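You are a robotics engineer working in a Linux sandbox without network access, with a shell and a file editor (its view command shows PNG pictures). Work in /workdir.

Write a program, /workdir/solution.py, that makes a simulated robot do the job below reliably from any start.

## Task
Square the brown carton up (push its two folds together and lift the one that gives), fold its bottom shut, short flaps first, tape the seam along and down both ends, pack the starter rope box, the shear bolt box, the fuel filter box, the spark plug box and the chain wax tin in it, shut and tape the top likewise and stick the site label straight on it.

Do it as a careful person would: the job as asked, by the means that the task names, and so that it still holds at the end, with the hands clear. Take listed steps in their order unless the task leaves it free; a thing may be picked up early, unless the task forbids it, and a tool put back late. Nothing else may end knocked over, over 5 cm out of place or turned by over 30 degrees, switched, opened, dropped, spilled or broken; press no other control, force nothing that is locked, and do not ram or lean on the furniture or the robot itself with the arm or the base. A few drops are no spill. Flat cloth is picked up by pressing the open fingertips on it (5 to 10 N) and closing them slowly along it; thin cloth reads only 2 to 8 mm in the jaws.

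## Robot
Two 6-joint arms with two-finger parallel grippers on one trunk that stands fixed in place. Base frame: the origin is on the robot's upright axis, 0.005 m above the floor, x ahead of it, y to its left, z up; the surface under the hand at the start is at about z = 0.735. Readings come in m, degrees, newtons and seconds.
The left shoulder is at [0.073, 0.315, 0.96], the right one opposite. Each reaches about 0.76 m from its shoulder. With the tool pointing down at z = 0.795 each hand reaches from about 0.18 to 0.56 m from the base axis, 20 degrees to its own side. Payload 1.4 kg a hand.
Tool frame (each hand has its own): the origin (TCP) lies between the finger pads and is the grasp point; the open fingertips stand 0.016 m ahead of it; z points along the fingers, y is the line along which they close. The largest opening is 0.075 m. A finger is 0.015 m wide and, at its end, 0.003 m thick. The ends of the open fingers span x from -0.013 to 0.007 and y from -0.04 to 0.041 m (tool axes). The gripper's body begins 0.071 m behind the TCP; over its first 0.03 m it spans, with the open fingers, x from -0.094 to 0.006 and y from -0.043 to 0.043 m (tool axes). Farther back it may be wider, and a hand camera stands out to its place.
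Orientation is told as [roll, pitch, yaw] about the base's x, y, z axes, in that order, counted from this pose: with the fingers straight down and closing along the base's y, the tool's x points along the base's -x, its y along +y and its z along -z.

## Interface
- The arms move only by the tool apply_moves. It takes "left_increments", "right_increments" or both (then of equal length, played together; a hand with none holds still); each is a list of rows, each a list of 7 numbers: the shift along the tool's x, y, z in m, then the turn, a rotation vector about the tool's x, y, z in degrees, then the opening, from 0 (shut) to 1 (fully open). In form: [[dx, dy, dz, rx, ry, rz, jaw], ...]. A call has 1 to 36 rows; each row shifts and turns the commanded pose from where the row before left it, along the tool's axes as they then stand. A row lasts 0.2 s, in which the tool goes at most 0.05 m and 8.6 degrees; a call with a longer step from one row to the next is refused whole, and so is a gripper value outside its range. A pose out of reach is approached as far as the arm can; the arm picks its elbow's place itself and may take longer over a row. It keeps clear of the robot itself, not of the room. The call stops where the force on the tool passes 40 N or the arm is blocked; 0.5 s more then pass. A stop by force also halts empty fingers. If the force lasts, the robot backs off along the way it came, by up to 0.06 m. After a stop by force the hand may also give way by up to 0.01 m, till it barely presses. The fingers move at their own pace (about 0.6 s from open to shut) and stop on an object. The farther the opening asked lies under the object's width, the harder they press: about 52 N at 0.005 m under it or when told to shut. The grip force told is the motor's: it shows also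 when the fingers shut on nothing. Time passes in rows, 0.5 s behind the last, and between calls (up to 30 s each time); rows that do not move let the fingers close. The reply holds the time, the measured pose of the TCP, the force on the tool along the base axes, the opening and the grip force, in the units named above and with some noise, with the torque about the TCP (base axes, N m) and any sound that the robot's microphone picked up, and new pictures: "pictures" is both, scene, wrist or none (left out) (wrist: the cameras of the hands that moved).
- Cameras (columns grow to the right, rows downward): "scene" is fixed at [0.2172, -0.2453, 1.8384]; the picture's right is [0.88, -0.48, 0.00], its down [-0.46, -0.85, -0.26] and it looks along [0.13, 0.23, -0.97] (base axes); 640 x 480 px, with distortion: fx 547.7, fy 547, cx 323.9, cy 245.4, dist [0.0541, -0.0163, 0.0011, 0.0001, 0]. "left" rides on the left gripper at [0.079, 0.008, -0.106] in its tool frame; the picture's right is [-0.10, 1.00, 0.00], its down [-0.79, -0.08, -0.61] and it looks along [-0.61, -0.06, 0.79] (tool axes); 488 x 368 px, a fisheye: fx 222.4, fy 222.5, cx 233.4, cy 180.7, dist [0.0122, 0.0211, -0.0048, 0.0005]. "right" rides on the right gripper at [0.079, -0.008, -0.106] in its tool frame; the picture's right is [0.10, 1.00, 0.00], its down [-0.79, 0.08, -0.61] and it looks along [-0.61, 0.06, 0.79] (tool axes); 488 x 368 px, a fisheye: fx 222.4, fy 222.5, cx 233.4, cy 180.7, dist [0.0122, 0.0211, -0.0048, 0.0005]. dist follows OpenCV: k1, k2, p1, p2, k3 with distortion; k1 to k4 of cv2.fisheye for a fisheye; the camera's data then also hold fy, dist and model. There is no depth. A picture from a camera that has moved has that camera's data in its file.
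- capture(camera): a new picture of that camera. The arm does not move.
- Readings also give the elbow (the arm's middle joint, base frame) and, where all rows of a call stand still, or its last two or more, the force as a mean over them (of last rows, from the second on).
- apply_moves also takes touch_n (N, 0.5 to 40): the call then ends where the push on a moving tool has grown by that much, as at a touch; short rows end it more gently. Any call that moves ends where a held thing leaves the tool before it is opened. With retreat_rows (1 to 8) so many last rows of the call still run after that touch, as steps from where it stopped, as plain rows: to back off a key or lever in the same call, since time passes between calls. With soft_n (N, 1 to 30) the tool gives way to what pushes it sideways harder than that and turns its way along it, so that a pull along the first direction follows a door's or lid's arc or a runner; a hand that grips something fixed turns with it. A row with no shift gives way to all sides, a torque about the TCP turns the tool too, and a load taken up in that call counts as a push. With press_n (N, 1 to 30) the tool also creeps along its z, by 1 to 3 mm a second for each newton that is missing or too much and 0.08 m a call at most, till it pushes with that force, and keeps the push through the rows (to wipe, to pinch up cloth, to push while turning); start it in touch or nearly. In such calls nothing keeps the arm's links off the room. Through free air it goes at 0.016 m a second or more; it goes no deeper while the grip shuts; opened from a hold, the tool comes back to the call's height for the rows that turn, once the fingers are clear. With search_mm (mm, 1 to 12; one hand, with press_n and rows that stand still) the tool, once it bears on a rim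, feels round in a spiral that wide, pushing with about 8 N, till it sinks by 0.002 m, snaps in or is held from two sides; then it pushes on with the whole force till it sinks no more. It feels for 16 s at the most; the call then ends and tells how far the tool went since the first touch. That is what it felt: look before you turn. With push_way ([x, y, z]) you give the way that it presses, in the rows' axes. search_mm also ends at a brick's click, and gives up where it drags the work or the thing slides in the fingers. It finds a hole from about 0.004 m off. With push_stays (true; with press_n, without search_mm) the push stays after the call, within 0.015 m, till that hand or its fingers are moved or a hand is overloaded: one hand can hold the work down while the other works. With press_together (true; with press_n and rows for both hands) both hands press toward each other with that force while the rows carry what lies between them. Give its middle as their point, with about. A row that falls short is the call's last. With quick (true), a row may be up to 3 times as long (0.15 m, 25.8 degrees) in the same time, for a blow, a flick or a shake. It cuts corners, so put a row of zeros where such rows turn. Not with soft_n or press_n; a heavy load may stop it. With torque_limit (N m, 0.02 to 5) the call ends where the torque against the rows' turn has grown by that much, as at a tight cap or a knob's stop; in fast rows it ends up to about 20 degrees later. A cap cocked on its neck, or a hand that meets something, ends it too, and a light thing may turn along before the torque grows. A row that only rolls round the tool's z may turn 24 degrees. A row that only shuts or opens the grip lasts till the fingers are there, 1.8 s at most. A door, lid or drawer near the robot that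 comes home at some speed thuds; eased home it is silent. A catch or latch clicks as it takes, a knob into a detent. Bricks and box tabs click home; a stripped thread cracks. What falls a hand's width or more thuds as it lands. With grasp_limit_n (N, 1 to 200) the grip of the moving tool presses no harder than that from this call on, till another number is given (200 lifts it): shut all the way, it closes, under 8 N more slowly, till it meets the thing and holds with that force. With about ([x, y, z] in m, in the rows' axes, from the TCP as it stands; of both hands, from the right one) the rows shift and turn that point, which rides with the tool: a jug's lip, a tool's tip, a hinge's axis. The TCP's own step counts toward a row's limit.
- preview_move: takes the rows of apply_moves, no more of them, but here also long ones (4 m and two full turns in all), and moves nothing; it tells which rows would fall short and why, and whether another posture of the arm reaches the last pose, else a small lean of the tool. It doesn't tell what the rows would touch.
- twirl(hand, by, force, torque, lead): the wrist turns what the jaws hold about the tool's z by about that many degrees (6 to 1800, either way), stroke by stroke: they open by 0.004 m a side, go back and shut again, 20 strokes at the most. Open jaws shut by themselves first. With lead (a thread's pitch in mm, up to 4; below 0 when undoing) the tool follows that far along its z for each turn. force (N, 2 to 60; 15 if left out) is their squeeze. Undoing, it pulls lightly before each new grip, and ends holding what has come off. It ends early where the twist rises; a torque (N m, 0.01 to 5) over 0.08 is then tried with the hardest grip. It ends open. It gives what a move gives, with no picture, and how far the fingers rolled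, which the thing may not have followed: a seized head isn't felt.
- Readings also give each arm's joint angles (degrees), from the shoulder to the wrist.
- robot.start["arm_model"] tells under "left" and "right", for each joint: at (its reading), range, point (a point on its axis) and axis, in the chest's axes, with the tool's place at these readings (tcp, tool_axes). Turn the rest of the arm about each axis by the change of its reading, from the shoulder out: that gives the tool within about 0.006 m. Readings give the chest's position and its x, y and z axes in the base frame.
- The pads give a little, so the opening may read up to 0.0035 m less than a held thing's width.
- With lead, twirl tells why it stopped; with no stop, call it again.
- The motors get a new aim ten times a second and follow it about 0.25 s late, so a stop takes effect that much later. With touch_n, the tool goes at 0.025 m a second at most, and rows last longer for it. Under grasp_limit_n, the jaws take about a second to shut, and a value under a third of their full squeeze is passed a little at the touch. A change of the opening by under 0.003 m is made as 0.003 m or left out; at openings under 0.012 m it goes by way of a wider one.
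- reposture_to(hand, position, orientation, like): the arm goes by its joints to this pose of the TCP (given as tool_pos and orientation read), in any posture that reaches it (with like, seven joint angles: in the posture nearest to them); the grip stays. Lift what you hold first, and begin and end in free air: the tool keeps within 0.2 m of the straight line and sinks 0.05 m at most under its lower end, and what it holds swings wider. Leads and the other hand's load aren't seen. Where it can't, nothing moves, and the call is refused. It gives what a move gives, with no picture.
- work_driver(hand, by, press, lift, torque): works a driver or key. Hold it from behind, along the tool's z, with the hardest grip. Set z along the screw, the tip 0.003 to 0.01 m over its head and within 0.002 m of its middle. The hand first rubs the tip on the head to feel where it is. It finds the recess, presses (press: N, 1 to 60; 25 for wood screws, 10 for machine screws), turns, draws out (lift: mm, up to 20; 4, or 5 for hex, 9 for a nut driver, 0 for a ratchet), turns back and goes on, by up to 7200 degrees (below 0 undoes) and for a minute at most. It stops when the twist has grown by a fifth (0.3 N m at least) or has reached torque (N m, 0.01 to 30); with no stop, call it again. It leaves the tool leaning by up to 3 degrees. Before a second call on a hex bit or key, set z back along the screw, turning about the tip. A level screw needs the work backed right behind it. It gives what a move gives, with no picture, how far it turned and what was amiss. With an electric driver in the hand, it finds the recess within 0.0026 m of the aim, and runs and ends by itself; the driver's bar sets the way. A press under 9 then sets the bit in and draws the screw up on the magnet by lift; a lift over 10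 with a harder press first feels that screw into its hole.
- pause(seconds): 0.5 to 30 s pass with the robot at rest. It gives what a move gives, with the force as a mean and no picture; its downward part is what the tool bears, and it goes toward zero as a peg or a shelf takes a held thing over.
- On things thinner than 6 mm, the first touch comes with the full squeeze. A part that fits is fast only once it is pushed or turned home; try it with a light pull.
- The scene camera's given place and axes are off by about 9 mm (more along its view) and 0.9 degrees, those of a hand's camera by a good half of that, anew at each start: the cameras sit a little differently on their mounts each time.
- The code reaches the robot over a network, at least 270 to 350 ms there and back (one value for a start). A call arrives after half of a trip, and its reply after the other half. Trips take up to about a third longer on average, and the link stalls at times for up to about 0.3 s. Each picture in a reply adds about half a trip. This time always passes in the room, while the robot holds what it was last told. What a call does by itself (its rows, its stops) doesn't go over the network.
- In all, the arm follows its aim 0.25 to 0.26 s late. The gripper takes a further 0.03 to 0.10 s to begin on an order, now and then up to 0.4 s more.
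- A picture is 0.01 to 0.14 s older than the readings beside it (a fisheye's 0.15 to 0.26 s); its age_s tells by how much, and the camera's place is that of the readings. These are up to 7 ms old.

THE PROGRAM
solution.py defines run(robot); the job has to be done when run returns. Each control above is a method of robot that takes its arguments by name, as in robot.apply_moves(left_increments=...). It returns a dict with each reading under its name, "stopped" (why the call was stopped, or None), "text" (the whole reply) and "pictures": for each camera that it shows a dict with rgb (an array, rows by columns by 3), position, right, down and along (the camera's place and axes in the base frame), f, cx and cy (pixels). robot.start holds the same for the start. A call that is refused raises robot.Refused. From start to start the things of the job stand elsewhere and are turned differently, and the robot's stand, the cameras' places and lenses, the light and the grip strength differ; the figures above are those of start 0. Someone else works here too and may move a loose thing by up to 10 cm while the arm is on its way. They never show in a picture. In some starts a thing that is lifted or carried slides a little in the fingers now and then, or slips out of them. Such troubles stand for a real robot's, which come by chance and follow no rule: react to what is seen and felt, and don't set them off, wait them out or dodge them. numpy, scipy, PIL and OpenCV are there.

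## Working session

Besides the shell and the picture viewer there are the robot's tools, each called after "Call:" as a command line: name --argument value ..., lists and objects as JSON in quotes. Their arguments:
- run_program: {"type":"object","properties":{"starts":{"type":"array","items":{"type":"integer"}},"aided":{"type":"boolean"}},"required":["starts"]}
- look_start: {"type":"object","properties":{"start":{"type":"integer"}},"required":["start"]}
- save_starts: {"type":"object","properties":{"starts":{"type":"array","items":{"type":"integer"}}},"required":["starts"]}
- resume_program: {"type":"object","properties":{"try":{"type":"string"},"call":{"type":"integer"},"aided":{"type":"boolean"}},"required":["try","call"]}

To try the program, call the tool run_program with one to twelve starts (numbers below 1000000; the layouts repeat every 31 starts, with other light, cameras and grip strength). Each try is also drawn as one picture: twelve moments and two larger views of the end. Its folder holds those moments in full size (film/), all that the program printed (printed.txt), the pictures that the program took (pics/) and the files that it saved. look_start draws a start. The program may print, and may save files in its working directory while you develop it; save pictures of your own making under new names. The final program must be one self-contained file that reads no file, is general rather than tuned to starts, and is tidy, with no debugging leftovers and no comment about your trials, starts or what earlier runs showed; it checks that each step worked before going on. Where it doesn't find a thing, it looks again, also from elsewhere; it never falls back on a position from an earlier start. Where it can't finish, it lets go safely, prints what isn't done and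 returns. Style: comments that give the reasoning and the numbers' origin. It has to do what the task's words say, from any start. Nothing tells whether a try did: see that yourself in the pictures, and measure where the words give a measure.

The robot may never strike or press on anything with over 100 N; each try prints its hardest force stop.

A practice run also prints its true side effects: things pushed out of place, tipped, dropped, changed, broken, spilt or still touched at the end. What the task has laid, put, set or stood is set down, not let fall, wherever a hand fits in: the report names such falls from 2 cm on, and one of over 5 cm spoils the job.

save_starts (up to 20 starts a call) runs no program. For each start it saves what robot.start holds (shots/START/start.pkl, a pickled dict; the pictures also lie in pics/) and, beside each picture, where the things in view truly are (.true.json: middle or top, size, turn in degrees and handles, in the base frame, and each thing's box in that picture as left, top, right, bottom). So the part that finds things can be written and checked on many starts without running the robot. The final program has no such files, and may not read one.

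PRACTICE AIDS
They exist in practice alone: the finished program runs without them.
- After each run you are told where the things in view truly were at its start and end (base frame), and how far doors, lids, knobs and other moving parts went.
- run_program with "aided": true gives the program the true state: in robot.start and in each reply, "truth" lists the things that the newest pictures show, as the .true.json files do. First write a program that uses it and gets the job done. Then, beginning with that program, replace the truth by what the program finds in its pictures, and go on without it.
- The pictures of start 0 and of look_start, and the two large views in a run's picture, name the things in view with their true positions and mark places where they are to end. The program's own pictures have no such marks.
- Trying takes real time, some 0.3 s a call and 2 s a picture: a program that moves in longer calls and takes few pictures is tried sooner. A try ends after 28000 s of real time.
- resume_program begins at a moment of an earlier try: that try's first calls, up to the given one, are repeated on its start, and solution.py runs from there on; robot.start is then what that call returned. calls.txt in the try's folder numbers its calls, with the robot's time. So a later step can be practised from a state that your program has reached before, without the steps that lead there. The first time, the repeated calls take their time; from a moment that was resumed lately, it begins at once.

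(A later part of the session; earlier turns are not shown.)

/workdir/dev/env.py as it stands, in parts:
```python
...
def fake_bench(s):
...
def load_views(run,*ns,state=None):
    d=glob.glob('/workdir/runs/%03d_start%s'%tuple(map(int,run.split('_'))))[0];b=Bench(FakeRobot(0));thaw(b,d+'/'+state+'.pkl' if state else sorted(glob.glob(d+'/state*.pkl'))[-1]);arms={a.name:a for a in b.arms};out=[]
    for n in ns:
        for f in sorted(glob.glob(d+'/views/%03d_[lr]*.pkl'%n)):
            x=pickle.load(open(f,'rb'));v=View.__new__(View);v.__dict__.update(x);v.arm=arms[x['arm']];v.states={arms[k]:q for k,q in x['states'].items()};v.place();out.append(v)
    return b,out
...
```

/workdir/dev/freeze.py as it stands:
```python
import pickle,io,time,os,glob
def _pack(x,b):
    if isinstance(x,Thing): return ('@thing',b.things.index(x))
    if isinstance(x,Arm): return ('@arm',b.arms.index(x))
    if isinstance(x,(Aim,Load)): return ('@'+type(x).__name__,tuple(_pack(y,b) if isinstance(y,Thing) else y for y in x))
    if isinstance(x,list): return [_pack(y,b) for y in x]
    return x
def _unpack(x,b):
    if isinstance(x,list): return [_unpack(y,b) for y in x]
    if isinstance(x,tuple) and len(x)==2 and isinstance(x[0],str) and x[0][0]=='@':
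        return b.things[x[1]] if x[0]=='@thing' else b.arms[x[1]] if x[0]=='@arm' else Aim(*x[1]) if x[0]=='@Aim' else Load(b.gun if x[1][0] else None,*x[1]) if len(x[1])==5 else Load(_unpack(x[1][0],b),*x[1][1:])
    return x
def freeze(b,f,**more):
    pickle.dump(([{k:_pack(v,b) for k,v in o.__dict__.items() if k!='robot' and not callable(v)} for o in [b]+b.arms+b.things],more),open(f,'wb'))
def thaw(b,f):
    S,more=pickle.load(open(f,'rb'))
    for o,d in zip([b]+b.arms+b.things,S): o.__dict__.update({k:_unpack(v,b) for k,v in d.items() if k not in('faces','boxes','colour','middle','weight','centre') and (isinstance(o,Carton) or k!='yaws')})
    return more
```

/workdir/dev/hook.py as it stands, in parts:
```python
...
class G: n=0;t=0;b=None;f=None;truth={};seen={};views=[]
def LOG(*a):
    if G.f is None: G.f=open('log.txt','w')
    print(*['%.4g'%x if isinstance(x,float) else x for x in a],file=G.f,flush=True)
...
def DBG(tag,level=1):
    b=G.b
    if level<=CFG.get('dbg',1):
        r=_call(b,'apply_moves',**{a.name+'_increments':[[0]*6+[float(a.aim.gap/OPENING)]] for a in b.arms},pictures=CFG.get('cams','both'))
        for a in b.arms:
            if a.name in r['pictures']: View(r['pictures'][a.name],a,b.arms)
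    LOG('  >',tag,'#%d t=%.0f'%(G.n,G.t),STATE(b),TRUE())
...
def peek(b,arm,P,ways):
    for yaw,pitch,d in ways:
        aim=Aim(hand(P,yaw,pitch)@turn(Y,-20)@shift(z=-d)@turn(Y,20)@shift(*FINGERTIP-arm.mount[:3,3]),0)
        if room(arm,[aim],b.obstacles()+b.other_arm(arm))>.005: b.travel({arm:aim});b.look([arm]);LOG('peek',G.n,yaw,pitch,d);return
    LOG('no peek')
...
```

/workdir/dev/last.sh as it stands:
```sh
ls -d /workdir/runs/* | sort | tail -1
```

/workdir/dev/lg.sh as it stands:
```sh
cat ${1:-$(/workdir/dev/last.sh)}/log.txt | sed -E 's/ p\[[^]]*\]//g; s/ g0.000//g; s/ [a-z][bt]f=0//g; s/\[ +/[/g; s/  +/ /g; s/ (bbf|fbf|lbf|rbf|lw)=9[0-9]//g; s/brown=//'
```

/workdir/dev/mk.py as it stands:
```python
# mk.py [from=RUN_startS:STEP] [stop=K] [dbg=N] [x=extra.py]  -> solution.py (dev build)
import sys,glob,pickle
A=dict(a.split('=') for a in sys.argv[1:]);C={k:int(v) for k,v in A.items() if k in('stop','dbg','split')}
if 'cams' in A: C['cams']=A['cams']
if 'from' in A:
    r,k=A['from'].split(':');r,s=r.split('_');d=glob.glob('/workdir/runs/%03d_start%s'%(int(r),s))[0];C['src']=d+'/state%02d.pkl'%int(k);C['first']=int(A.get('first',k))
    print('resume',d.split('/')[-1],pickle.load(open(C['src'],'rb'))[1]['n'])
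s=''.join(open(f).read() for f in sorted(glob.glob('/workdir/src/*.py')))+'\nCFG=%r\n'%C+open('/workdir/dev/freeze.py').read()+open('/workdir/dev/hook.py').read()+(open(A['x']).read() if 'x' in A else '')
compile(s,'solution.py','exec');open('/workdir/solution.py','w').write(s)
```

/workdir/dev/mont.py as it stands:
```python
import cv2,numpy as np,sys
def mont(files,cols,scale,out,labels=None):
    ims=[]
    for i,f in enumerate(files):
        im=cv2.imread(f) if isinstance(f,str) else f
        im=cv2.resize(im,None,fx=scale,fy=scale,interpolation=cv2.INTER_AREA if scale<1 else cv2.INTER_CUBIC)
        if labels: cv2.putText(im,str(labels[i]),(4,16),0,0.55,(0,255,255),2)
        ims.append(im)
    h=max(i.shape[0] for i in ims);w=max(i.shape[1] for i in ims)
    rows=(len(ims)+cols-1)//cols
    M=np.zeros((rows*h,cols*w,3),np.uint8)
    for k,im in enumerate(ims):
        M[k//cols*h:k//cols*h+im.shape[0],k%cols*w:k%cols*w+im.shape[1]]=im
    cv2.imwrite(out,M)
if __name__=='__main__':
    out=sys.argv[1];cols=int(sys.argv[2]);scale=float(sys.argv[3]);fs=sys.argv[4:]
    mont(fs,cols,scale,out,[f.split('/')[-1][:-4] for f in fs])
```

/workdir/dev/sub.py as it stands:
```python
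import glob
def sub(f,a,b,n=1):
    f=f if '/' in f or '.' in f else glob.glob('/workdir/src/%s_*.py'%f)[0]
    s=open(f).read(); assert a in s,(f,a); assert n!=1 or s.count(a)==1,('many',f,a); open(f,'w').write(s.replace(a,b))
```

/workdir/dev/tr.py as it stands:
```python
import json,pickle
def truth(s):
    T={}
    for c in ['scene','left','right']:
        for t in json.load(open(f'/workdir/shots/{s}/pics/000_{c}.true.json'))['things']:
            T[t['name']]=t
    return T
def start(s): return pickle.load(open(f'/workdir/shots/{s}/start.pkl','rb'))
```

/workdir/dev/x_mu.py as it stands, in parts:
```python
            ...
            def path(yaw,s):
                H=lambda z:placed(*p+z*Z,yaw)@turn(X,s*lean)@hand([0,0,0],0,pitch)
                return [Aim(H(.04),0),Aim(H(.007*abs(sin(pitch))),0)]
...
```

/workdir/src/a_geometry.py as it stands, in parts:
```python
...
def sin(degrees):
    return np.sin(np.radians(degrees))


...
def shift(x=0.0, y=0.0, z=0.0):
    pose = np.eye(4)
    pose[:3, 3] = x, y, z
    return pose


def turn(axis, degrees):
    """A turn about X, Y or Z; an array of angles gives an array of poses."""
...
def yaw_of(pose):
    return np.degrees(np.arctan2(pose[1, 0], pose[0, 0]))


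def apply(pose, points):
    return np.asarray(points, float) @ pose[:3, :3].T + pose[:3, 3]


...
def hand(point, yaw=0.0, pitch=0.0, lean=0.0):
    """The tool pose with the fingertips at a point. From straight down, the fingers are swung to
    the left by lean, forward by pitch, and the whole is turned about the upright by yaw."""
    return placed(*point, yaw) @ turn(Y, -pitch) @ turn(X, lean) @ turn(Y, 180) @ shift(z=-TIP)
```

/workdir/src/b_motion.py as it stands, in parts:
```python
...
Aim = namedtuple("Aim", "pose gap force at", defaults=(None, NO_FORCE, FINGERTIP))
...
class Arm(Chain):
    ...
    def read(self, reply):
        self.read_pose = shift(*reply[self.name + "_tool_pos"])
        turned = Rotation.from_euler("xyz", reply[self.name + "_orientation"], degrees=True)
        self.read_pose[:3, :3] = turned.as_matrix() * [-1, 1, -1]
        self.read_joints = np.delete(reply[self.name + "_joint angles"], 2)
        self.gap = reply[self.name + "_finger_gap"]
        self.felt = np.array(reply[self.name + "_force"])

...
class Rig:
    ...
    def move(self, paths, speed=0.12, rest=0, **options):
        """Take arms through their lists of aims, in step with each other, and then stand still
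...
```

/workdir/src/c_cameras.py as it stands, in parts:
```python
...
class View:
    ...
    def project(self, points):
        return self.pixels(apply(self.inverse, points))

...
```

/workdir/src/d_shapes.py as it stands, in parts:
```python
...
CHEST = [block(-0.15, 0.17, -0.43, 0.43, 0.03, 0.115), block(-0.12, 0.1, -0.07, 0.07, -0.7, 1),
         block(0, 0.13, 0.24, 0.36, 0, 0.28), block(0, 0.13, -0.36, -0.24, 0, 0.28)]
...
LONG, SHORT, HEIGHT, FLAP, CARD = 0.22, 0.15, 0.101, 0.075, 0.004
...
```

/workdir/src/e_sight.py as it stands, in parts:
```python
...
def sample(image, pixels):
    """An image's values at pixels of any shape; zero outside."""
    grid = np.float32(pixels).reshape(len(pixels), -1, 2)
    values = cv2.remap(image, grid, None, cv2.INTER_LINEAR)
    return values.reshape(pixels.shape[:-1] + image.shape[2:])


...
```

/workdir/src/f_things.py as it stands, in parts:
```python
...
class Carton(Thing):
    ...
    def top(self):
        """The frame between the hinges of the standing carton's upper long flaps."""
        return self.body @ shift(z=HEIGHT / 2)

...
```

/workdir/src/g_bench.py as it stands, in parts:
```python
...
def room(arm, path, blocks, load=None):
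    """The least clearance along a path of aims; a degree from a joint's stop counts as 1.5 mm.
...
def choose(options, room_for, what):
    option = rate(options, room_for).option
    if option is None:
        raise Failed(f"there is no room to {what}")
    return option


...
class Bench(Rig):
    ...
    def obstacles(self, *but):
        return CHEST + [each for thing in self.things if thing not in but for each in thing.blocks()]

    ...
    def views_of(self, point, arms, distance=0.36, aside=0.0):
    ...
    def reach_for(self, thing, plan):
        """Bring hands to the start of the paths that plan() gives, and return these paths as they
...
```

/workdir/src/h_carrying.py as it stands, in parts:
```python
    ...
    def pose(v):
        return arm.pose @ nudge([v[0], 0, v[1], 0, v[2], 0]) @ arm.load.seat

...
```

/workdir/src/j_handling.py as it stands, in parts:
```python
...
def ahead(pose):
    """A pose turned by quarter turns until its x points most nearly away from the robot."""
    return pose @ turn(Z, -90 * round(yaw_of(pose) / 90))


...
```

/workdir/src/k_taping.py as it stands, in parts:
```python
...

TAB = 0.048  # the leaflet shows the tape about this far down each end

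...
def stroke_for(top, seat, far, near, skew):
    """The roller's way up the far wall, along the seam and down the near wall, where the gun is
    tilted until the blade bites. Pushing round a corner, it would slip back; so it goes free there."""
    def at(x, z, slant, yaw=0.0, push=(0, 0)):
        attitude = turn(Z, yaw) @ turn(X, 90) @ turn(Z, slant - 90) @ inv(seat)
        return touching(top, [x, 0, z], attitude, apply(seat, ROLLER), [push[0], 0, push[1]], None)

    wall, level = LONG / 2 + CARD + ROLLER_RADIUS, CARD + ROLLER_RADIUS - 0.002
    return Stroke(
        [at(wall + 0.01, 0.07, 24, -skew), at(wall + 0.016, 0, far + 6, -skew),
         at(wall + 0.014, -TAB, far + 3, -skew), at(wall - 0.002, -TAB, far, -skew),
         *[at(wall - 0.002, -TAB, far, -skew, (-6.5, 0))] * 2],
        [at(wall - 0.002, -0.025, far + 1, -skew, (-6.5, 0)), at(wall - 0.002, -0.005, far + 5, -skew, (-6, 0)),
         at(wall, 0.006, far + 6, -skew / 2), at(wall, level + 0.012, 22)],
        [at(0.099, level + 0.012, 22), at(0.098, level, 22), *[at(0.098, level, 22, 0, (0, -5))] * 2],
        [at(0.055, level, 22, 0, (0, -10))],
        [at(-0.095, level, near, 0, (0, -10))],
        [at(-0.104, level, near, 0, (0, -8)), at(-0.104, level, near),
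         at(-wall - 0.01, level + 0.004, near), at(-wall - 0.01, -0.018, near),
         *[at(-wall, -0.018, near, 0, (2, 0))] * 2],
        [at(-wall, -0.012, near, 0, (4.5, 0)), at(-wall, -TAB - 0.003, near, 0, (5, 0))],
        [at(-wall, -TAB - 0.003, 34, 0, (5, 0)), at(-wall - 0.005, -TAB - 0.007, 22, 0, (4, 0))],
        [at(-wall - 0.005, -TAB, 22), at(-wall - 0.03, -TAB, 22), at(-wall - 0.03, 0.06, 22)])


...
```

Call:
resume_program --try "076_start20" --call 149 --aided true

```text
start 20: the program ran to its end; ended at 680 s after 76 calls; force stops 0; side effects: none; picture: runs/078_start20/film.png
truly, at the start (base frame, m): brown carton middle [0.407, -0.016, 0.738], turned -91.0 degrees; starter rope box middle [0.445, 0.27, 0.748], turned 92.0 degrees; brown carton inside top [0.363, -0.015, 0.815], turned -91.0 degrees; shear bolt box middle [0.314, 0.344, 0.751], turned -160.0 degrees; fuel filter box middle [0.381, 0.162, 0.755], turned -12.0 degrees; spark plug box middle [0.392, 0.389, 0.749], turned 100.0 degrees; chain wax tin middle [0.289, -0.526, 0.754], turned -5.0 degrees; site label middle [0.517, 0.196, 0.811], turned -91.0 degrees; brown carton back bottom flap middle [0.315, -0.164, 0.747], turned to 0.0 degrees (shut 90.0, open 0.0); brown carton front bottom flap middle [0.319, -0.014, 0.738], turned to 0.0 degrees (shut 90.0, open 0.0); brown carton back wall middle [0.404, -0.166, 0.747], turned to 178.0 degrees (shut 90.0, open 0.0); brown carton left bottom flap middle [0.323, 0.021, 0.744], turned to 0.0 degrees (shut 90.0, open 0.0); brown carton left wall middle [0.408, 0.019, 0.744], turned to 2.0 degrees (shut 90.0, open 0.0); brown carton back top flap middle [0.493, -0.168, 0.747], turned to 0.0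 degrees (shut 90.0, open 0.0); brown carton front top flap middle [0.496, -0.018, 0.738], turned to 0.0 degrees (shut 90.0, open 0.0); brown carton left top flap middle [0.493, 0.017, 0.744], turned to 0.0 degrees (shut 90.0, open 0.0)
truly, at the end (base frame, m): brown carton middle [0.464, -0.167, 0.789], turned -169.0 degrees; site label middle [0.517, 0.196, 0.811], turned -91.0 degrees; brown carton front top flap middle [0.459, -0.141, 0.866], turned to 44.6 degrees (shut 90.0, open 0.0); brown carton back top flap middle [0.443, -0.042, 0.867], turned to 43.6 degrees (shut 90.0, open 0.0); brown carton back wall middle [0.438, -0.016, 0.789], turned to 89.0 degrees (shut 90.0, open 0.0); brown carton right top flap middle [0.378, -0.106, 0.837], turned to 87.5 degrees (shut 90.0, open 0.0); brown carton front bottom flap middle [0.457, -0.13, 0.738], turned to 90.3 degrees (shut 90.0, open 0.0); red tape gun middle [0.423, -0.386, 0.765], turned 5.0 degrees; brown carton right wall middle [0.341, -0.112, 0.789], turned to 91.0 degrees (shut 90.0, open 0.0); label feeder middle [0.543, 0.196, 0.774], turned -91.0 degrees; leaflet middle [0.749, -0.099, 0.869], turned -91.0 degrees
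truly, parts that move: brown carton back bottom flap turns from 90 (shut) to 0 (open) degrees: 0 at the start, 0 to 90.5 on the way, 90.3 at the end; brown carton front bottom flap turns from 90 (shut) to 0 (open) degrees: 0 at the start, 0 to 90.5 on the way, 90.3 at the end; brown carton back wall turns from 90 (shut) to 0 (open) degrees: 178 at the start, 88.8 to 178 on the way, 89 at the end; brown carton left bottom flap turns from 90 (shut) to 0 (open) degrees: 0 at the start, 0 to 94.1 on the way, 92.7 at the end; brown carton left wall turns from 90 (shut) to 0 (open) degrees: 2 at the start, 2 to 91.2 on the way, 91 at the end; brown carton back top flap turns from 90 (shut) to 0 (open) degrees: 0 at the start, -0.9 to 43.6 on the way, 43.6 at the end; brown carton front top flap turns from 90 (shut) to 0 (open) degrees: 0 at the start, -0.7 to 44.6 on the way, 44.6 at the end; brown carton left top flap turns from 90 (shut) to 0 (open) degrees: 0 at the start, 0 to 89.5 on the way, 87.5 at the end
Once more, since the grasp missed the shear bolt box.
```

```bash
cd /workdir && sh dev/lg.sh
```

```text
== 14 pack #149 t=0
 fit #151 shear bolt box [0.31 0.344] [20] m1.00 333 d[1 1 0] 
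 FAILED #154 the grasp missed the shear bolt box
 fit #158 shear bolt box NO [0.31 0.344] [20] m0.00 336 d[0 0 0] 
 fit #158 shear bolt box NO [0.31 0.344] [20] m0.00 336 d[0 0 0] 
 fit #158 shear bolt box [0.279 0.406] [19] m1.00 320 d[-31 62 -1] 
 fit #160 shear bolt box [0.279 0.407] [20] m1.00 336 d[0 1 0] 
 fit #165 carton [0.309 -0.031] [96 89 1 2 2 4] m0.74 891 d[0 0 0] [0.389, -0.021] -85
 > down #168 t=493 |l e[-4 0 -3] 1d F[2 -1 -1] g47 |r e[-2 1 0] 0d F[-1 2 -2] g0 [0.389, -0.021] -85
 fit #170 shear bolt box [0.345 -0.03 ] [-83] m0.82 448 d[-4 -2 1] 
rope[3 44 16] y0 t4; bolt[4 36 43] y1 t4;
== 15 pack #170 t=500
 fit #172 fuel filter box [0.49 0.389] [12] m1.00 340 d[0 1 0] 
 fit #177 carton [0.307 -0.031] [97 89 -1 2 3 4] m0.70 1105 d[-2 0 1] [0.389, -0.021] -85
 > down #180 t=527 |l e[-1 0 3] 0d F[1 0 0] g39 |r e[-2 1 0] 0d F[1 1 -2] g0 [0.389, -0.021] -85
 fit #182 fuel filter box [0.294 -0.035] [-83] m0.78 459 d[-1 -3 1] 
rope[3 44 15] y0 t3; bolt[5 37 42] y1 t3; filter[2 -16 22] y2 t3;
== 16 pack #182 t=533
 fit #185 spark plug box [0.386 0.388] [100] m0.99 396 d[-1 -1 0] 
 fit #190 carton [0.307 -0.031] [97 89 0 2 3 4] m0.72 1140 d[0 0 0] [0.389, -0.021] -85
 > down #193 t=570 |l e[1 -7 17] 2d F[0 -2 3] g25 |r e[-2 1 0] 0d F[0 2 -2] g0 [0.389, -0.021] -85
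 fit #195 spark plug box [0.26 -0.043] [-85] m0.82 331 d[7 1 -2] 
rope[3 44 15] y0 t3; bolt[5 37 42] y1 t3; filter[2 -14 22] y1 t3; plug[10 -50 16] y0 t3;
== 17 pack #195 t=576
 fit #197 chain wax tin [0.289 -0.528] [0] m0.99 315 d[1 0 0] 
 fit #203 carton [0.308 -0.025] [95 90 1 2 1 4] m0.72 776 d[1 6 -2] [0.389, -0.021] -85
 > down #206 t=615 |l e[-2 -2 2] 0d F[2 0 0] g35 |r e[-2 -1 1] 0d F[1 0 1] g53 [0.389, -0.021] -85
 fit #208 chain wax tin [0.293 -0.027] [95] m0.98 306 d[1 1 0] 
rope[3 44 15] y0 t3; bolt[5 37 42] y1 t3; filter[2 -14 22] y1 t3; plug[10 -50 16] y0 t3; wax[-2 -15 58] y42 t3;
== 18 short #208 t=620
 fit #210 carton [0.308 -0.025] [96 88 0 2 2 4] m0.62 1276 d[0 0 1] [0.389, -0.021] -85
 fit #213 carton [0.308 -0.025] [96 90 -1 90 2 91] m0.64 1403 d[-1 0 0] ltf=86 rtf=85 [0.389, -0.021] -85
== 19 turn #213 t=639
 fit #216 carton [0.308 -0.03 ] [95 89 0 93 2 91] m0.93 399 d[0 -5 -1] ltf=86 rtf=85 [0.389, -0.021] -85
gap right 0.0029
 fit #220 carton [0.445 -0.087] [11 89 -1 102 4 91] m0.80 1291 d[-4 10 2] ltf=86 rtf=85 [0.464, -0.168] -169
== 20 long #220 t=661
 fit #222 carton [0.447 -0.092] [11 89 -1 102 3 91] m0.83 1654 d[1 -5 0] ltf=86 rtf=85 [0.464, -0.168] -169
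 fit #225 carton [0.447 -0.091] [10 89 49 102 48 91] m0.62 1316 d[0 1 -1] btf=43 ftf=44 ltf=87 rtf=87 [0.464, -0.167] -169
== END #225 t=680
```

```bash
cd /workdir; python3 dev/vw.py 78_20 168,180,193,195,206,208 0 lr 380 1
```

```text
(no output)
```

View /workdir/v/a.png

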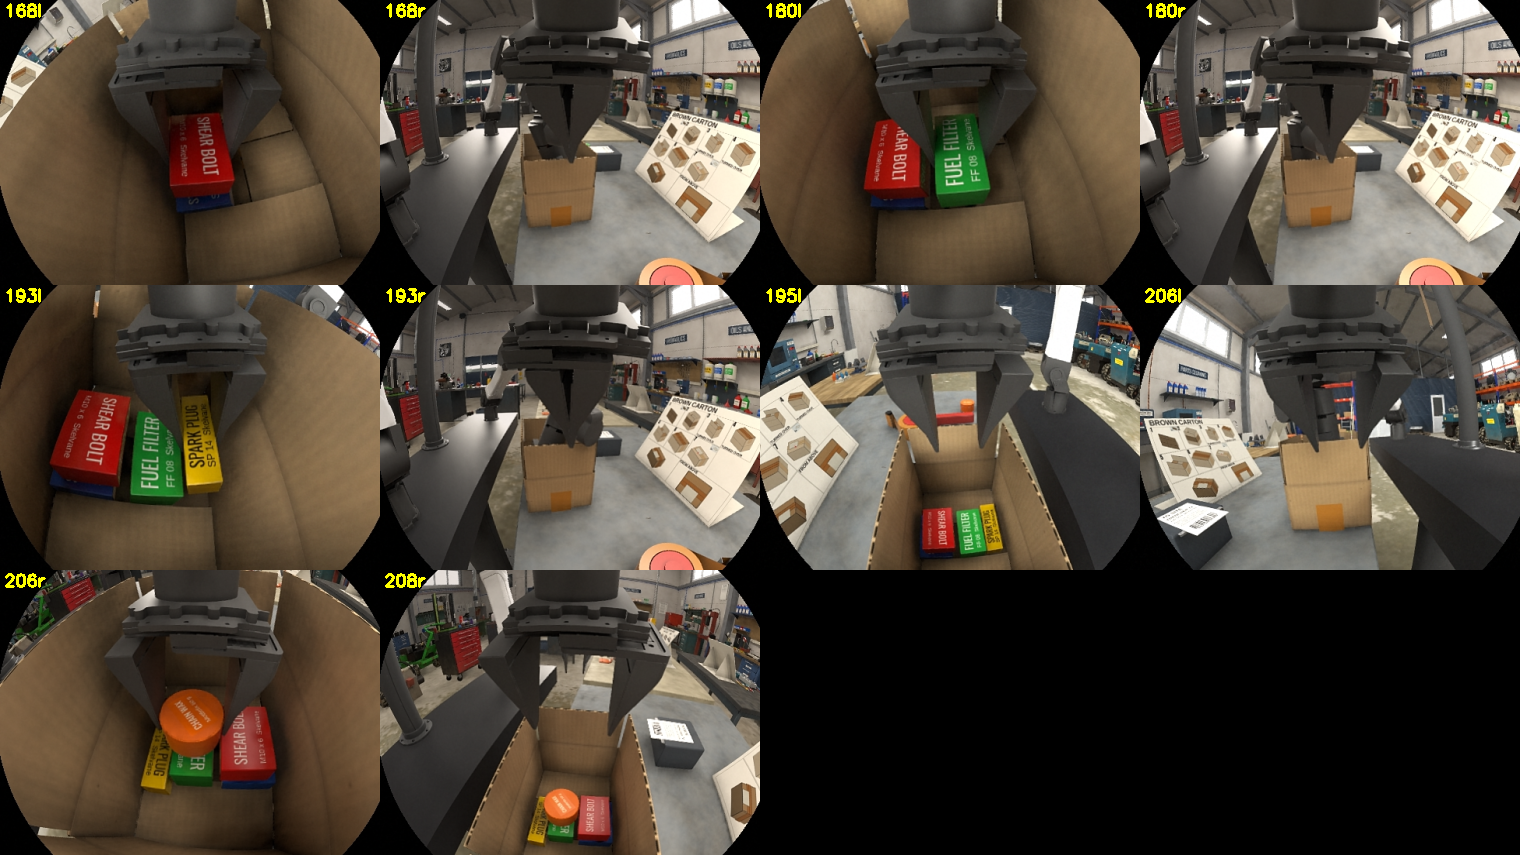

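```bash
cd /workdir && python3 - <<'E'
import sys;sys.path.insert(0,'dev')
from sub import sub
sub('l','''(0.042, 0, 22), "shear bolt box": (0.044, 0.024, 21),
         "fuel filter box": (-0.012, 0, 5), "spark plug box": (-0.055, 0.006, -22),
         "chain wax tin": (-0.014, 0.038, -5)}
FLOOR = 2.5 * CARD  # two layers of flaps, the inner ones not quite flat''','''(0.044, 0, 22), "shear bolt box": (0.049, 0.024, 21),
         "fuel filter box": (-0.009, 0, 5), "spark plug box": (-0.06, 0.004, -22),
         "chain wax tin": (-0.011, 0.038, -5)}
FLOOR = 1.5 * CARD  # one layer of flaps in the middle, two at the ends''')
sub('l','(0.03, 1, 0),','(0.045, 1, 0),')
sub('h','good.size[2] - 0.018]','good.size[2] / 2 - 0.001]')
sub('h',', 18 mm deep.',', half way down.')
E
cat > dev/x_a.py <<'E'
def extra(b):
    P=apply(b.label.pose,[-.04,0,0]);y=yaw_of(b.label.pose)
    peek(b,b.left,P,[(y-20,30,.2),(y-30,20,.2),(y-40,20,.22)])
    peek(b,b.left,P,[(y-yy,p,d) for p in (85,75,65,55) for yy in (70,50,90,30) for d in (.19,.22)])
    for n in ('site label','label feeder'): LOG(G.truth[n])
    b.views_of(b.carton.top[:3,3],b.arms)
E
python3 dev/mk.py from=78_20:21 dbg=0 x=dev/x_a.py
```

```text
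resume 078_start20 225
```

Call:
resume_program --try "078_start20" --call 225 --aided true

```text
start 20: the program ran to its end; ended at 774 s after 28 calls; force stops 0; side effects: none; picture: runs/079_start20/film.png
truly, at the start (base frame, m): brown carton middle [0.407, -0.016, 0.738], turned -91.0 degrees; starter rope box middle [0.445, 0.27, 0.748], turned 92.0 degrees; brown carton inside top [0.363, -0.015, 0.815], turned -91.0 degrees; shear bolt box middle [0.314, 0.344, 0.751], turned -160.0 degrees; fuel filter box middle [0.381, 0.162, 0.755], turned -12.0 degrees; spark plug box middle [0.392, 0.389, 0.749], turned 100.0 degrees; chain wax tin middle [0.289, -0.526, 0.754], turned -5.0 degrees; site label middle [0.517, 0.196, 0.811], turned -91.0 degrees; brown carton back bottom flap middle [0.315, -0.164, 0.747], turned to 0.0 degrees (shut 90.0, open 0.0); brown carton front bottom flap middle [0.319, -0.014, 0.738], turned to 0.0 degrees (shut 90.0, open 0.0); brown carton back wall middle [0.404, -0.166, 0.747], turned to 178.0 degrees (shut 90.0, open 0.0); brown carton left bottom flap middle [0.323, 0.021, 0.744], turned to 0.0 degrees (shut 90.0, open 0.0); brown carton left wall middle [0.408, 0.019, 0.744], turned to 2.0 degrees (shut 90.0, open 0.0); brown carton back top flap middle [0.493, -0.168, 0.747], turned to 0.0 degrees (shut 90.0, open 0.0); brown carton front top flap middle [0.496, -0.018, 0.738], turned to 0.0 degrees (shut 90.0, open 0.0); brown carton left top flap middle [0.493, 0.017, 0.744], turned to 0.0 degrees (shut 90.0, open 0.0)
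truly, at the end (base frame, m): brown carton middle [0.464, -0.167, 0.789], turned -169.0 degrees; site label middle [0.517, 0.196, 0.811], turned -91.0 degrees; brown carton right top flap middle [0.379, -0.106, 0.835], turned to 90.0 degrees (shut 90.0, open 0.0); brown carton back top flap middle [0.445, -0.053, 0.839], turned to 90.3 degrees (shut 90.0, open 0.0); brown carton front top flap middle [0.457, -0.13, 0.839], turned to 90.3 degrees (shut 90.0, open 0.0); brown carton right wall middle [0.341, -0.112, 0.789], turned to 91.0 degrees (shut 90.0, open 0.0); brown carton back wall middle [0.438, -0.016, 0.789], turned to 89.0 degrees (shut 90.0, open 0.0); red tape gun middle [0.428, -0.384, 0.765], turned 5.0 degrees; label feeder middle [0.543, 0.196, 0.774], turned -91.0 degrees; leaflet middle [0.749, -0.099, 0.869], turned -91.0 degrees
truly, parts that move: brown carton back bottom flap turns from 90 (shut) to 0 (open) degrees: 0 at the start, 0 to 90.5 on the way, 90.1 at the end; brown carton front bottom flap turns from 90 (shut) to 0 (open) degrees: 0 at the start, 0 to 90.5 on the way, 90.1 at the end; brown carton back wall turns from 90 (shut) to 0 (open) degrees: 178 at the start, 88.8 to 178 on the way, 89 at the end; brown carton left bottom flap turns from 90 (shut) to 0 (open) degrees: 0 at the start, 0 to 94.1 on the way, 92.8 at the end; brown carton left wall turns from 90 (shut) to 0 (open) degrees: 2 at the start, 2 to 91.2 on the way, 91 at the end; brown carton back top flap turns from 90 (shut) to 0 (open) degrees: 0 at the start, -0.9 to 90.3 on the way, 90.3 at the end; brown carton front top flap turns from 90 (shut) to 0 (open) degrees: 0 at the start, -0.7 to 90.3 on the way, 90.3 at the end; brown carton left top flap turns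 from 90 (shut) to 0 (open) degrees: 0 at the start, 0 to 90.1 on the way, 90 at the end
```

```bash
cd /workdir && sh dev/lg.sh; python3 dev/vw.py 79_20 -7 -1 lr 488 1
```

```text
== 21 gun #225 t=0
 fit #227 tape gun [0.418 -0.385] [6] m0.86 671 d[-4 -1 0] 
== 22 tape #230 t=692
('start',) rip |l e[-1 -3 -2] 0d F[2 0 18] g36 |r e[1 -1 1] 0d F[8 1 -3] g21 btf=90 ftf=90 ltf=90 rbf=89 rtf=90 [0.464, -0.167] -169
('far_wall',) rip |l e[0 -3 -2] 0d F[1 -1 16] g36 |r e[-5 -2 0] 1d F[-9 2 -7] g21 btf=90 ftf=90 ltf=90 rbf=89 rtf=90 [0.464, -0.167] -169
('onto_top',) rip |l e[0 -3 -2] 0d F[2 -1 16] g36 |r e[-4 -1 -4] 1d F[-5 2 1] g21 btf=90 ftf=90 ltf=90 rbf=89 rtf=90 [0.464, -0.167] -169
('first_part',) rip |l e[0 -3 -2] 0d F[2 -1 15] g36 |r e[13 -4 2] 3d F[5 0 6] g21 btf=90 ftf=90 ltf=90 rbf=89 rtf=90 [0.464, -0.167] -169
('along',) rip, rip, rip, rip |l e[-1 0 5] 0d F[-3 1 -1] g0 |r e[5 -3 3] 2d F[1 1 6] g21 btf=90 ftf=90 ltf=90 rbf=89 rtf=90 [0.464, -0.167] -169
('round_edge',) rip |l e[-6 2 -3] 1d F[1 -1 14] g0 |r e[-4 0 -3] 1d F[-4 0 -6] g21 btf=90 ftf=90 ltf=90 rbf=89 rtf=90 [0.464, -0.167] -169
('near_wall',) rip, snap, rip |l e[-6 2 -3] 1d F[1 0 14] g0 |r e[0 -1 -1] 0d F[-3 -2 -3] g21 btf=90 ftf=90 ltf=90 rbf=89 rtf=90 [0.464, -0.167] -169
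('cut', 'away') snap |l e[-6 2 -3] 1d F[1 2 14] g0 |r e[-2 5 2] 1d F[-1 0 -6] g21 btf=90 ftf=90 ltf=90 rbf=89 rtf=90 [0.464, -0.167] -169
== 23 gun back #243 t=745
 > down #245 t=754 |l e[-2 0 1] 0d F[2 -2 0] g0 |r e[1 0 2] 1d F[-3 1 1] g21 btf=90 ftf=90 ltf=90 rbf=89 rtf=90 [0.464, -0.167] -169
 fit #247 tape gun [0.426 -0.383] [6] m0.80 526 d[3 1 0] 
peek 249 -21.33 30 0.2
peek 251 -71.33 75 0.19
{'name': 'site label', 'centre': [0.517, 0.196, 0.811], 'size': [0.076, 0.114, 0.0], 'yaw': -91.0, 'tilt': 0, 'foot_top_z': [0.811, 0.812]}
{'name': 'label feeder', 'centre': [0.543, 0.196, 0.774], 'size': [0.12, 0.118, 0.075], 'yaw': -91.0, 'tilt': 0, 'foot_top_z': [0.736, 0.811]}
== END #253 t=773
```

View /workdir/v/a.png

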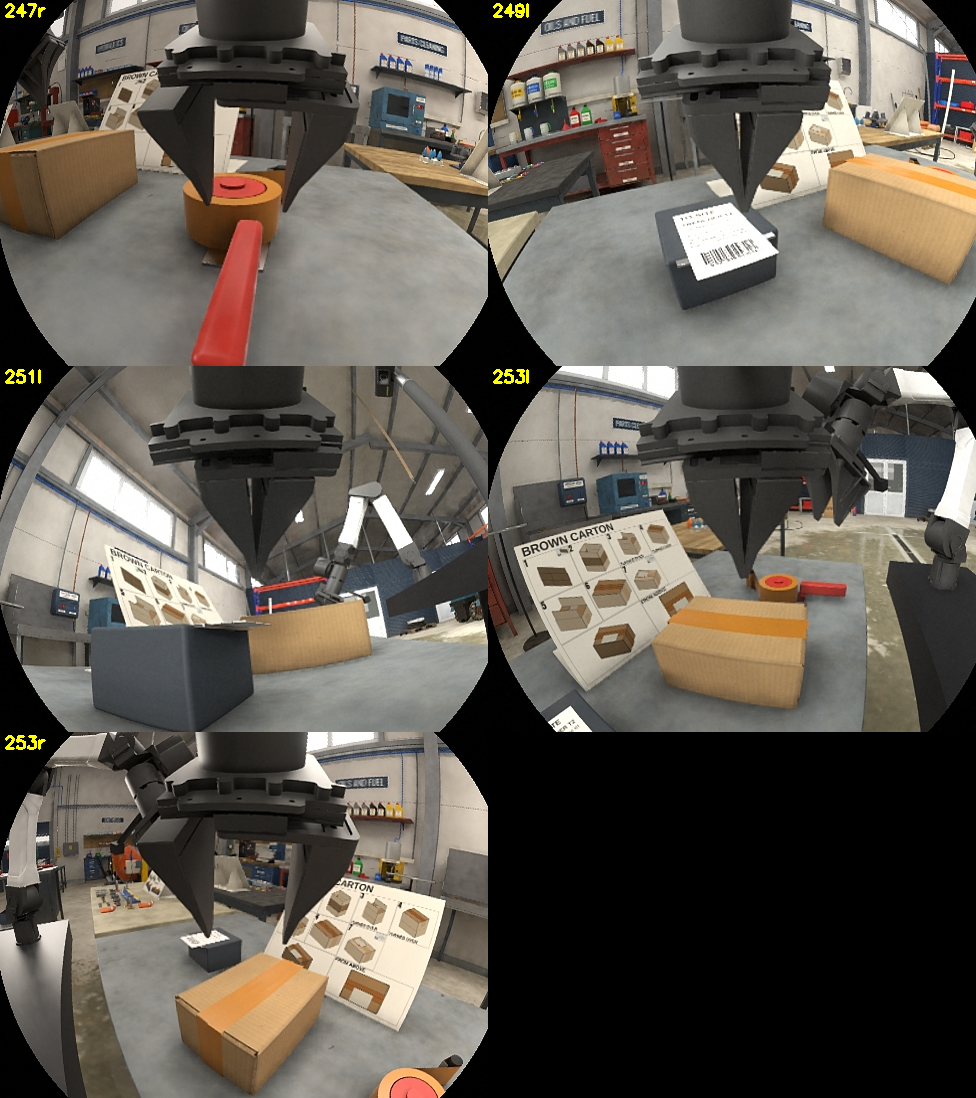

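```bash
cd /workdir && cat > dev/tp.py <<'E'
# tp.py RUN_START state n1,n2: unrolled tape strip (near wall | top | far wall) per view
import sys;exec(open('/workdir/dev/env.py').read())
a=sys.argv;b,V=load_views(a[1],*map(int,a[3].split(',')),state='state'+a[2] if a[2]!='f' else 'fail');T=ahead(b.carton.top);ims=[];lab=[]
s,y=np.meshgrid(np.arange(-.225,.225,.0005),np.arange(.07,-.07,-.0005));w=.114
P=np.dstack([np.clip(s,-w,w),y,CARD-np.maximum(abs(s)-w,0)]);N=np.dstack([np.sign(s)*(abs(s)>w),0*s,abs(s)<=w])
for v in V:
    Q=apply(T,P);im=sample(v.rgb[...,::-1].copy(),v.project(Q))*(((v.pose[:3,3]-Q)*(N@T[:3,:3].T)).sum(-1)>.01)[...,None].astype(np.uint8)
    for k in range(-22,23): cv2.line(im,(int((k*.01+.225+np.sign(k)*.004)*2000),0),(int((k*.01+.225+np.sign(k)*.004)*2000),14 if abs(k) in(11,16) else 6),(0,255,0),1)
    ims.append(im);lab.append('%d%s'%(v.n,v.arm.name[0]))
mont(ims,1,1,'/workdir/v/a.png',lab)
E
python3 dev/tp.py 79_20 99 247,253
```

```text
(no output)
```

View /workdir/v/a.png

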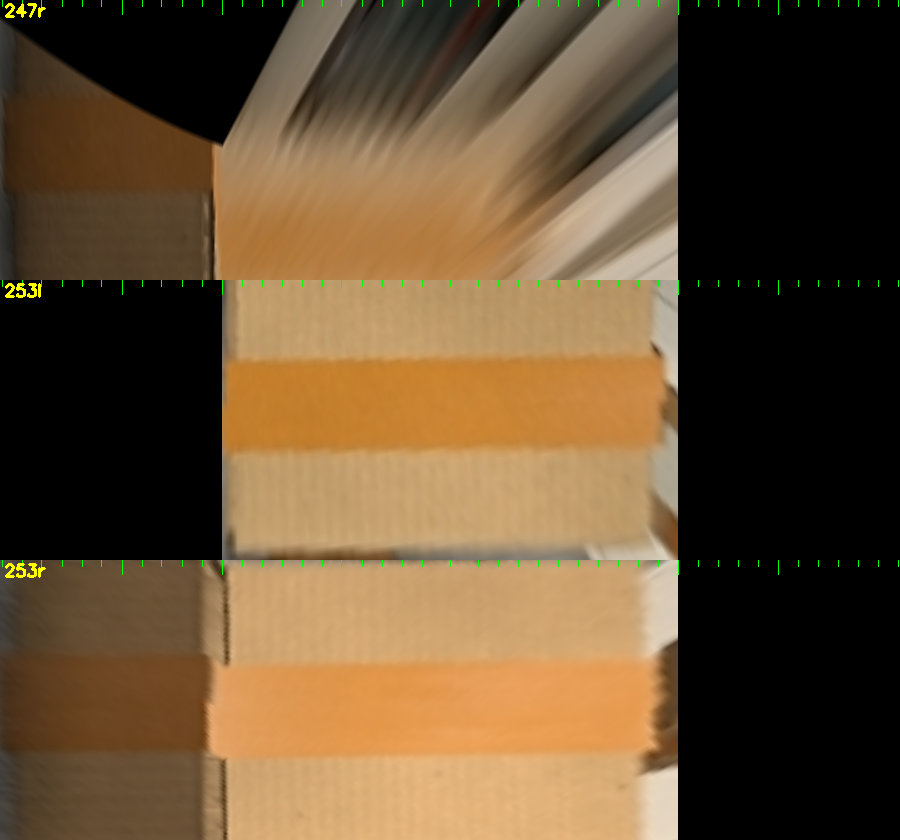

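```bash
cd /workdir && sed -i 's/T=ahead(b.carton.top)/T=b.carton.top@turn(Z,180*(b.carton.top[0,0]<0))/' dev/tp.py && python3 dev/tp.py 78_20 18 168,206 && python3 - <<'E'
import cv2,numpy as np
im=cv2.imread('/workdir/v/a.png');cv2.imwrite('/workdir/v/a.png',im[280:840])
E
```

```text
(no output)
```

View /workdir/v/a.png

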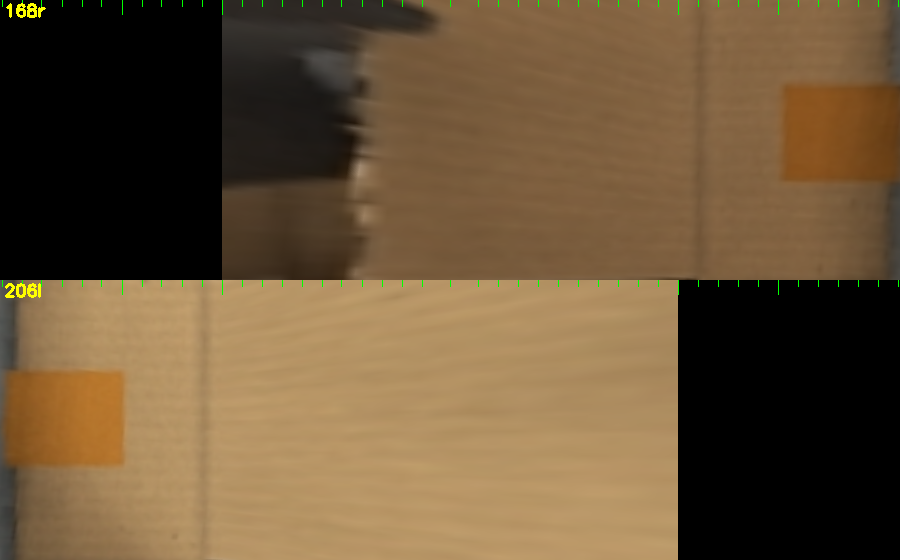

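```bash
cd /workdir && sh dev/lg.sh runs/073_start20 | sed -E 's/\|l[^|]*//' | cut -c1-130 | head -30;  sh dev/lg.sh runs/071_start20 | sed -E 's/\|l[^|]*//' | cut -c1-110 | tail -28
```

```text
 > shut #97 t=261 |r e[-2 1 0] 0d F[0 0 -4] g21 [0.427, -0.028] -177
 > (0.126, -0.048, 13, (0, 0), -9) #98 t=265 |r e[-1 1 1] 0d F[-7 1 -6] g21 [0.426, -0.028] -177
10.7
 > (0.126, -0.048, 13, (-3, 0), -9) #99 t=266 |r e[-2 3 -3] 0d F[8 -1 -3] g21 [0.426, -0.028] -177
10.7
 !! #100 {'heard': 'rip'} |r e[-3 3 -4] 1d F[5 0 -3] g21
 > (0.126, -0.048, 13, (-6, 0), -9) #100 t=268 |r e[-3 3 -4] 1d F[5 0 -3] g21 [0.426, -0.028] -177
10.7
 > (0.126, -0.038, 13, (-6, 0), -9) #101 t=269 |r e[-4 3 -7] 1d F[2 0 -8] g21 [0.426, -0.028] -177
10.7
 !! #102 {'heard': 'rip'} |r e[-4 3 -9] 1d F[8 0 -6] g21
 > (0.126, -0.028, 14, (-6, 0), -9) #102 t=270 |r e[-4 3 -9] 1d F[8 0 -6] g21 [0.426, -0.028] -177
10.69
 > (0.126, -0.018, 16, (-6, 0), -9) #103 t=271 |r e[-3 2 -4] 1d F[14 -1 -2] g21 [0.426, -0.028] -177
10.68
 !! #104 {'heard': 'rip'} |r e[-4 2 -6] 1d F[8 0 -4] g21
 > (0.126, -0.008, 18, (-6, 0), -9) #104 t=273 |r e[-4 2 -6] 1d F[8 0 -4] g21 [0.426, -0.028] -177
10.69
 > (0.126, 0.026, 22) #105 t=275 |r e[-4 0 -1] 0d F[-8 2 -8] g21 [0.426, -0.028] -177
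16.53
== END #105 t=275
 > 9/9 #107 t=273 |r e[-1 0 -1] 0d F[-4 0 -6] g21 [0.425, -0.03] -178
 > shut #108 t=274 |r e[-1 0 -1] 0d F[-4 0 -7] g21 [0.425, -0.03] -178
 > 2/12 #110 t=278 |r e[-3 1 -1] 0d F[-1 0 -4] g21 [0.425, -0.03] -178
 > 4/12 #112 t=282 |r e[3 1 -1] 0d F[3 0 -4] g21 [0.425, -0.03] -178
 > 6/12 #114 t=286 |r e[-2 1 -4] 1d F[4 -1 -5] g21 [0.425, -0.03] -178
 > 8/12 #116 t=289 |r e[-3 0 -2] 0d F[-4 0 -6] g21 [0.425, -0.03] -178
 > 10/12 #118 t=292 |r e[-1 0 -3] 1d F[4 0 -2] g21 [0.425, -0.03] -178
 !! #119 {'heard': 'rip'} |r e[-1 0 -4] 0d F[3 -2 3] g21
 > 12/12 #120 t=295 |r e[-1 0 -4] 0d F[3 -1 4] g21 [0.425, -0.03] -178
 !! #121 {'heard': 'rip'} |r e[11 -2 1] 2d F[5 -1 6] g21
 > start #122 t=298 |r e[12 -3 1] 2d F[4 0 6] g21 [0.425, -0.03] -178
 > 2/4 #124 t=302 |r e[12 -3 1] 2d F[4 0 7] g21 [0.425, -0.03] -178
 > 4/4 #126 t=307 |r e[11 -2 2] 2d F[4 0 6] g21 [0.425, -0.03] -178
 !! #127 {'heard': 'rip, rip, rip, rip'} |r e[3 -4 1] 1d F[1 1 5] g21
 > along #128 t=314 |r e[4 -4 0] 1d F[1 -1 6] g21 [0.425, -0.03] -178
 > 2/4 #130 t=318 |r e[4 -4 0] 1d F[1 0 6] g21 [0.425, -0.03] -178
 > 4/4 #132 t=321 |r e[4 -4 0] 1d F[1 0 6] g21 [0.425, -0.03] -178
 > 2/11 #134 t=325 |r e[6 2 11] 2d F[1 -1 -3] g21 [0.425, -0.03] -178
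 > 4/11 #136 t=329 |r e[-3 0 -2] 0d F[0 0 -2] g21 [0.425, -0.03] -178
 !! #137 {'heard': 'rip'} |r e[-3 1 3] 0d F[-5 0 0] g21
 > 6/11 #138 t=332 |r e[-3 1 3] 0d F[-4 1 -2] g21 [0.425, -0.03] -177
 !! #139 {'heard': 'snap'} |r e[2 12 12] 3d F[-11 1 -2] g21
 > 8/11 #140 t=337 |r e[2 12 12] 3d F[-9 1 -2] g21 ftf=2 [0.433, -0.029] -177
 > 10/11 #142 t=340 |r e[-4 5 2] 1d F[2 -2 -3] g21 [0.433, -0.029] -177
 > 11/11 #144 t=345 |r e[-5 1 -1] 1d F[-1 1 -5] g21 [0.433, -0.029] -177
 > 2/4 #146 t=349 |r e[-5 1 -1] 1d F[-1 2 -6] g21 [0.432, -0.03] -177
 > 4/4 #148 t=352 |r e[-5 1 -1] 1d F[-1 1 -6] g21 [0.432, -0.03] -177
== END #148 t=352
```

```bash
cd /workdir && sed -i 's/^TAB = 0.048/TAB = 0.046/; s/-TAB - 0.003/-TAB/g; s/-TAB - 0.007/-TAB - 0.003/' src/k_taping.py; cat > /tmp/t6.py <<'E'
exec(open('/workdir/dev/env.py').read())
B=[]
for s in range(31):
    try:
        b=fake_bench(s)
        if b.label.pose is not None: B.append((s,b))
    except Exception as e: print(s,e)
print([(s,*np.round(b.label.pose[:2,3],2).tolist(),int(yaw_of(b.label.pose))) for s,b in B])
for psi in (0,-30,-60,-90):
  for dip in (0,15,30):
    o=[]
    for k in (1,-1):
        r=[]
        for s,b in B:
            g=b.label.pose@hand([-.045,-.028*sin(psi),0],psi-90*k,0,k*(90-dip));w=b.label.pose[:3,0]
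            r.append([room(b.left,[Aim(p,.015) for p in P],CHEST) for P in ([g@shift(z=-.03),g],[shift(*-.1*w+.02*Z)@g])])
        r=np.array(r);o.append('%d/%d'%tuple((r>.005).sum(0)))
    print(psi,dip,o,len(B))
E
python3 /tmp/t6.py
```

```text
[(0, 0.49, 0.3, 6), (1, 0.58, 0.3, 2), (2, 0.55, 0.44, 10), (3, 0.54, 0.19, 16), (4, 0.53, 0.2, 7), (5, 0.54, 0.48, -4), (6, 0.53, -0.0, -14), (7, 0.62, 0.18, -9), (8, 0.58, 0.2, 13), (9, 0.64, 0.15, -5), (10, 0.57, 0.21, -11), (11, 0.56, 0.43, 16), (12, 0.54, 0.27, 11), (13, 0.74, 0.08, 12), (14, 0.53, 0.5, 22), (15, 0.55, 0.22, 0), (16, 0.65, 0.2, -23), (17, 0.52, 0.25, 5), (18, 0.69, 0.19, -13), (19, 0.52, 0.27, -1), (20, 0.51, 0.2, -1), (21, 0.51, 0.32, 3), (22, 0.47, 0.35, 10), (23, 0.57, 0.39, 14), (24, 0.59, 0.31, 10), (25, 0.6, 0.28, -4), (26, 0.46, 0.26, -14), (27, 0.67, 0.3, -3), (28, 0.5, 0.38, 14), (29, 0.53, 0.15, -7), (30, 0.48, 0.44, 29)]
0 0 ['1/1', '1/1'] 31
0 15 ['11/8', '11/6'] 31
0 30 ['30/22', '29/16'] 31
-30 0 ['1/1', '4/1'] 31
-30 15 ['13/4', '23/17'] 31
-30 30 ['21/12', '31/29'] 31
-60 0 ['1/1', '5/1'] 31
-60 15 ['2/2', '27/26'] 31
-60 30 ['1/3', '27/29'] 31
-90 0 ['1/1', '0/1'] 31
-90 15 ['0/1', '3/9'] 31
-90 30 ['0/0', '7/19'] 31
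```

```bash
cd /workdir && cat > dev/x_a.py <<'E'
def LB(tag):
    DBG(tag);t=G.seen.get('site label',{});LOG('      ',t.get('centre'),t.get('size'),t.get('yaw'),t.get('tilt'),t.get('foot_top_z'),G.seen.get('label feeder',{}).get('centre'))
def extra(b):
    L=b.left;lab=b.label
    def at(x,z,psi,dip,k,gap): return Aim(lab.pose@shift(-.043+x,0,z)@turn(Y,dip)@hand(0*Z,psi-90*k,0,90*k),gap)
    def path(*o): return [at(-.04,.03,*o,.03),at(-.03,0,*o,.03),at(0,0,*o,.03),at(-.01,0,*o,0),at(-.03,.0,*o,0),at(-.04,.03,*o,0),at(-.04,.07,*o,0),at(-.04,.13,*o,0)]
    o=choose([(abs(psi)/3000+abs(dip-25)/2000,(psi,dip,k)) for psi in(0,-15,-30) for dip in(20,25,30) for k in(1,-1)],lambda o:room(L,path(*o),b.obstacles(lab)),'x');LOG(o)
    P=b.reach_for(lab,lambda:{L:path(*o)})[L]
    peek(b,b.right,lab.pose[:3,3]+.03*Z,[(y,p,d) for d in(.25,.3,.35) for p in(60,50,40) for y in(70,60,50)])
    b.move({L:P[:3]},speed=.05);LB('in')
    b.move({L:[P[2]._replace(gap=0)]},grasp_limit_n=20);LB('shut')
    for a in P[3:]: b.move({L:[a]},speed=.04);LB('pull')
E
python3 dev/mk.py from=79_20:99 first=99 dbg=1 cams=wrist x=dev/x_a.py
```

```text
resume 079_start20 253
```

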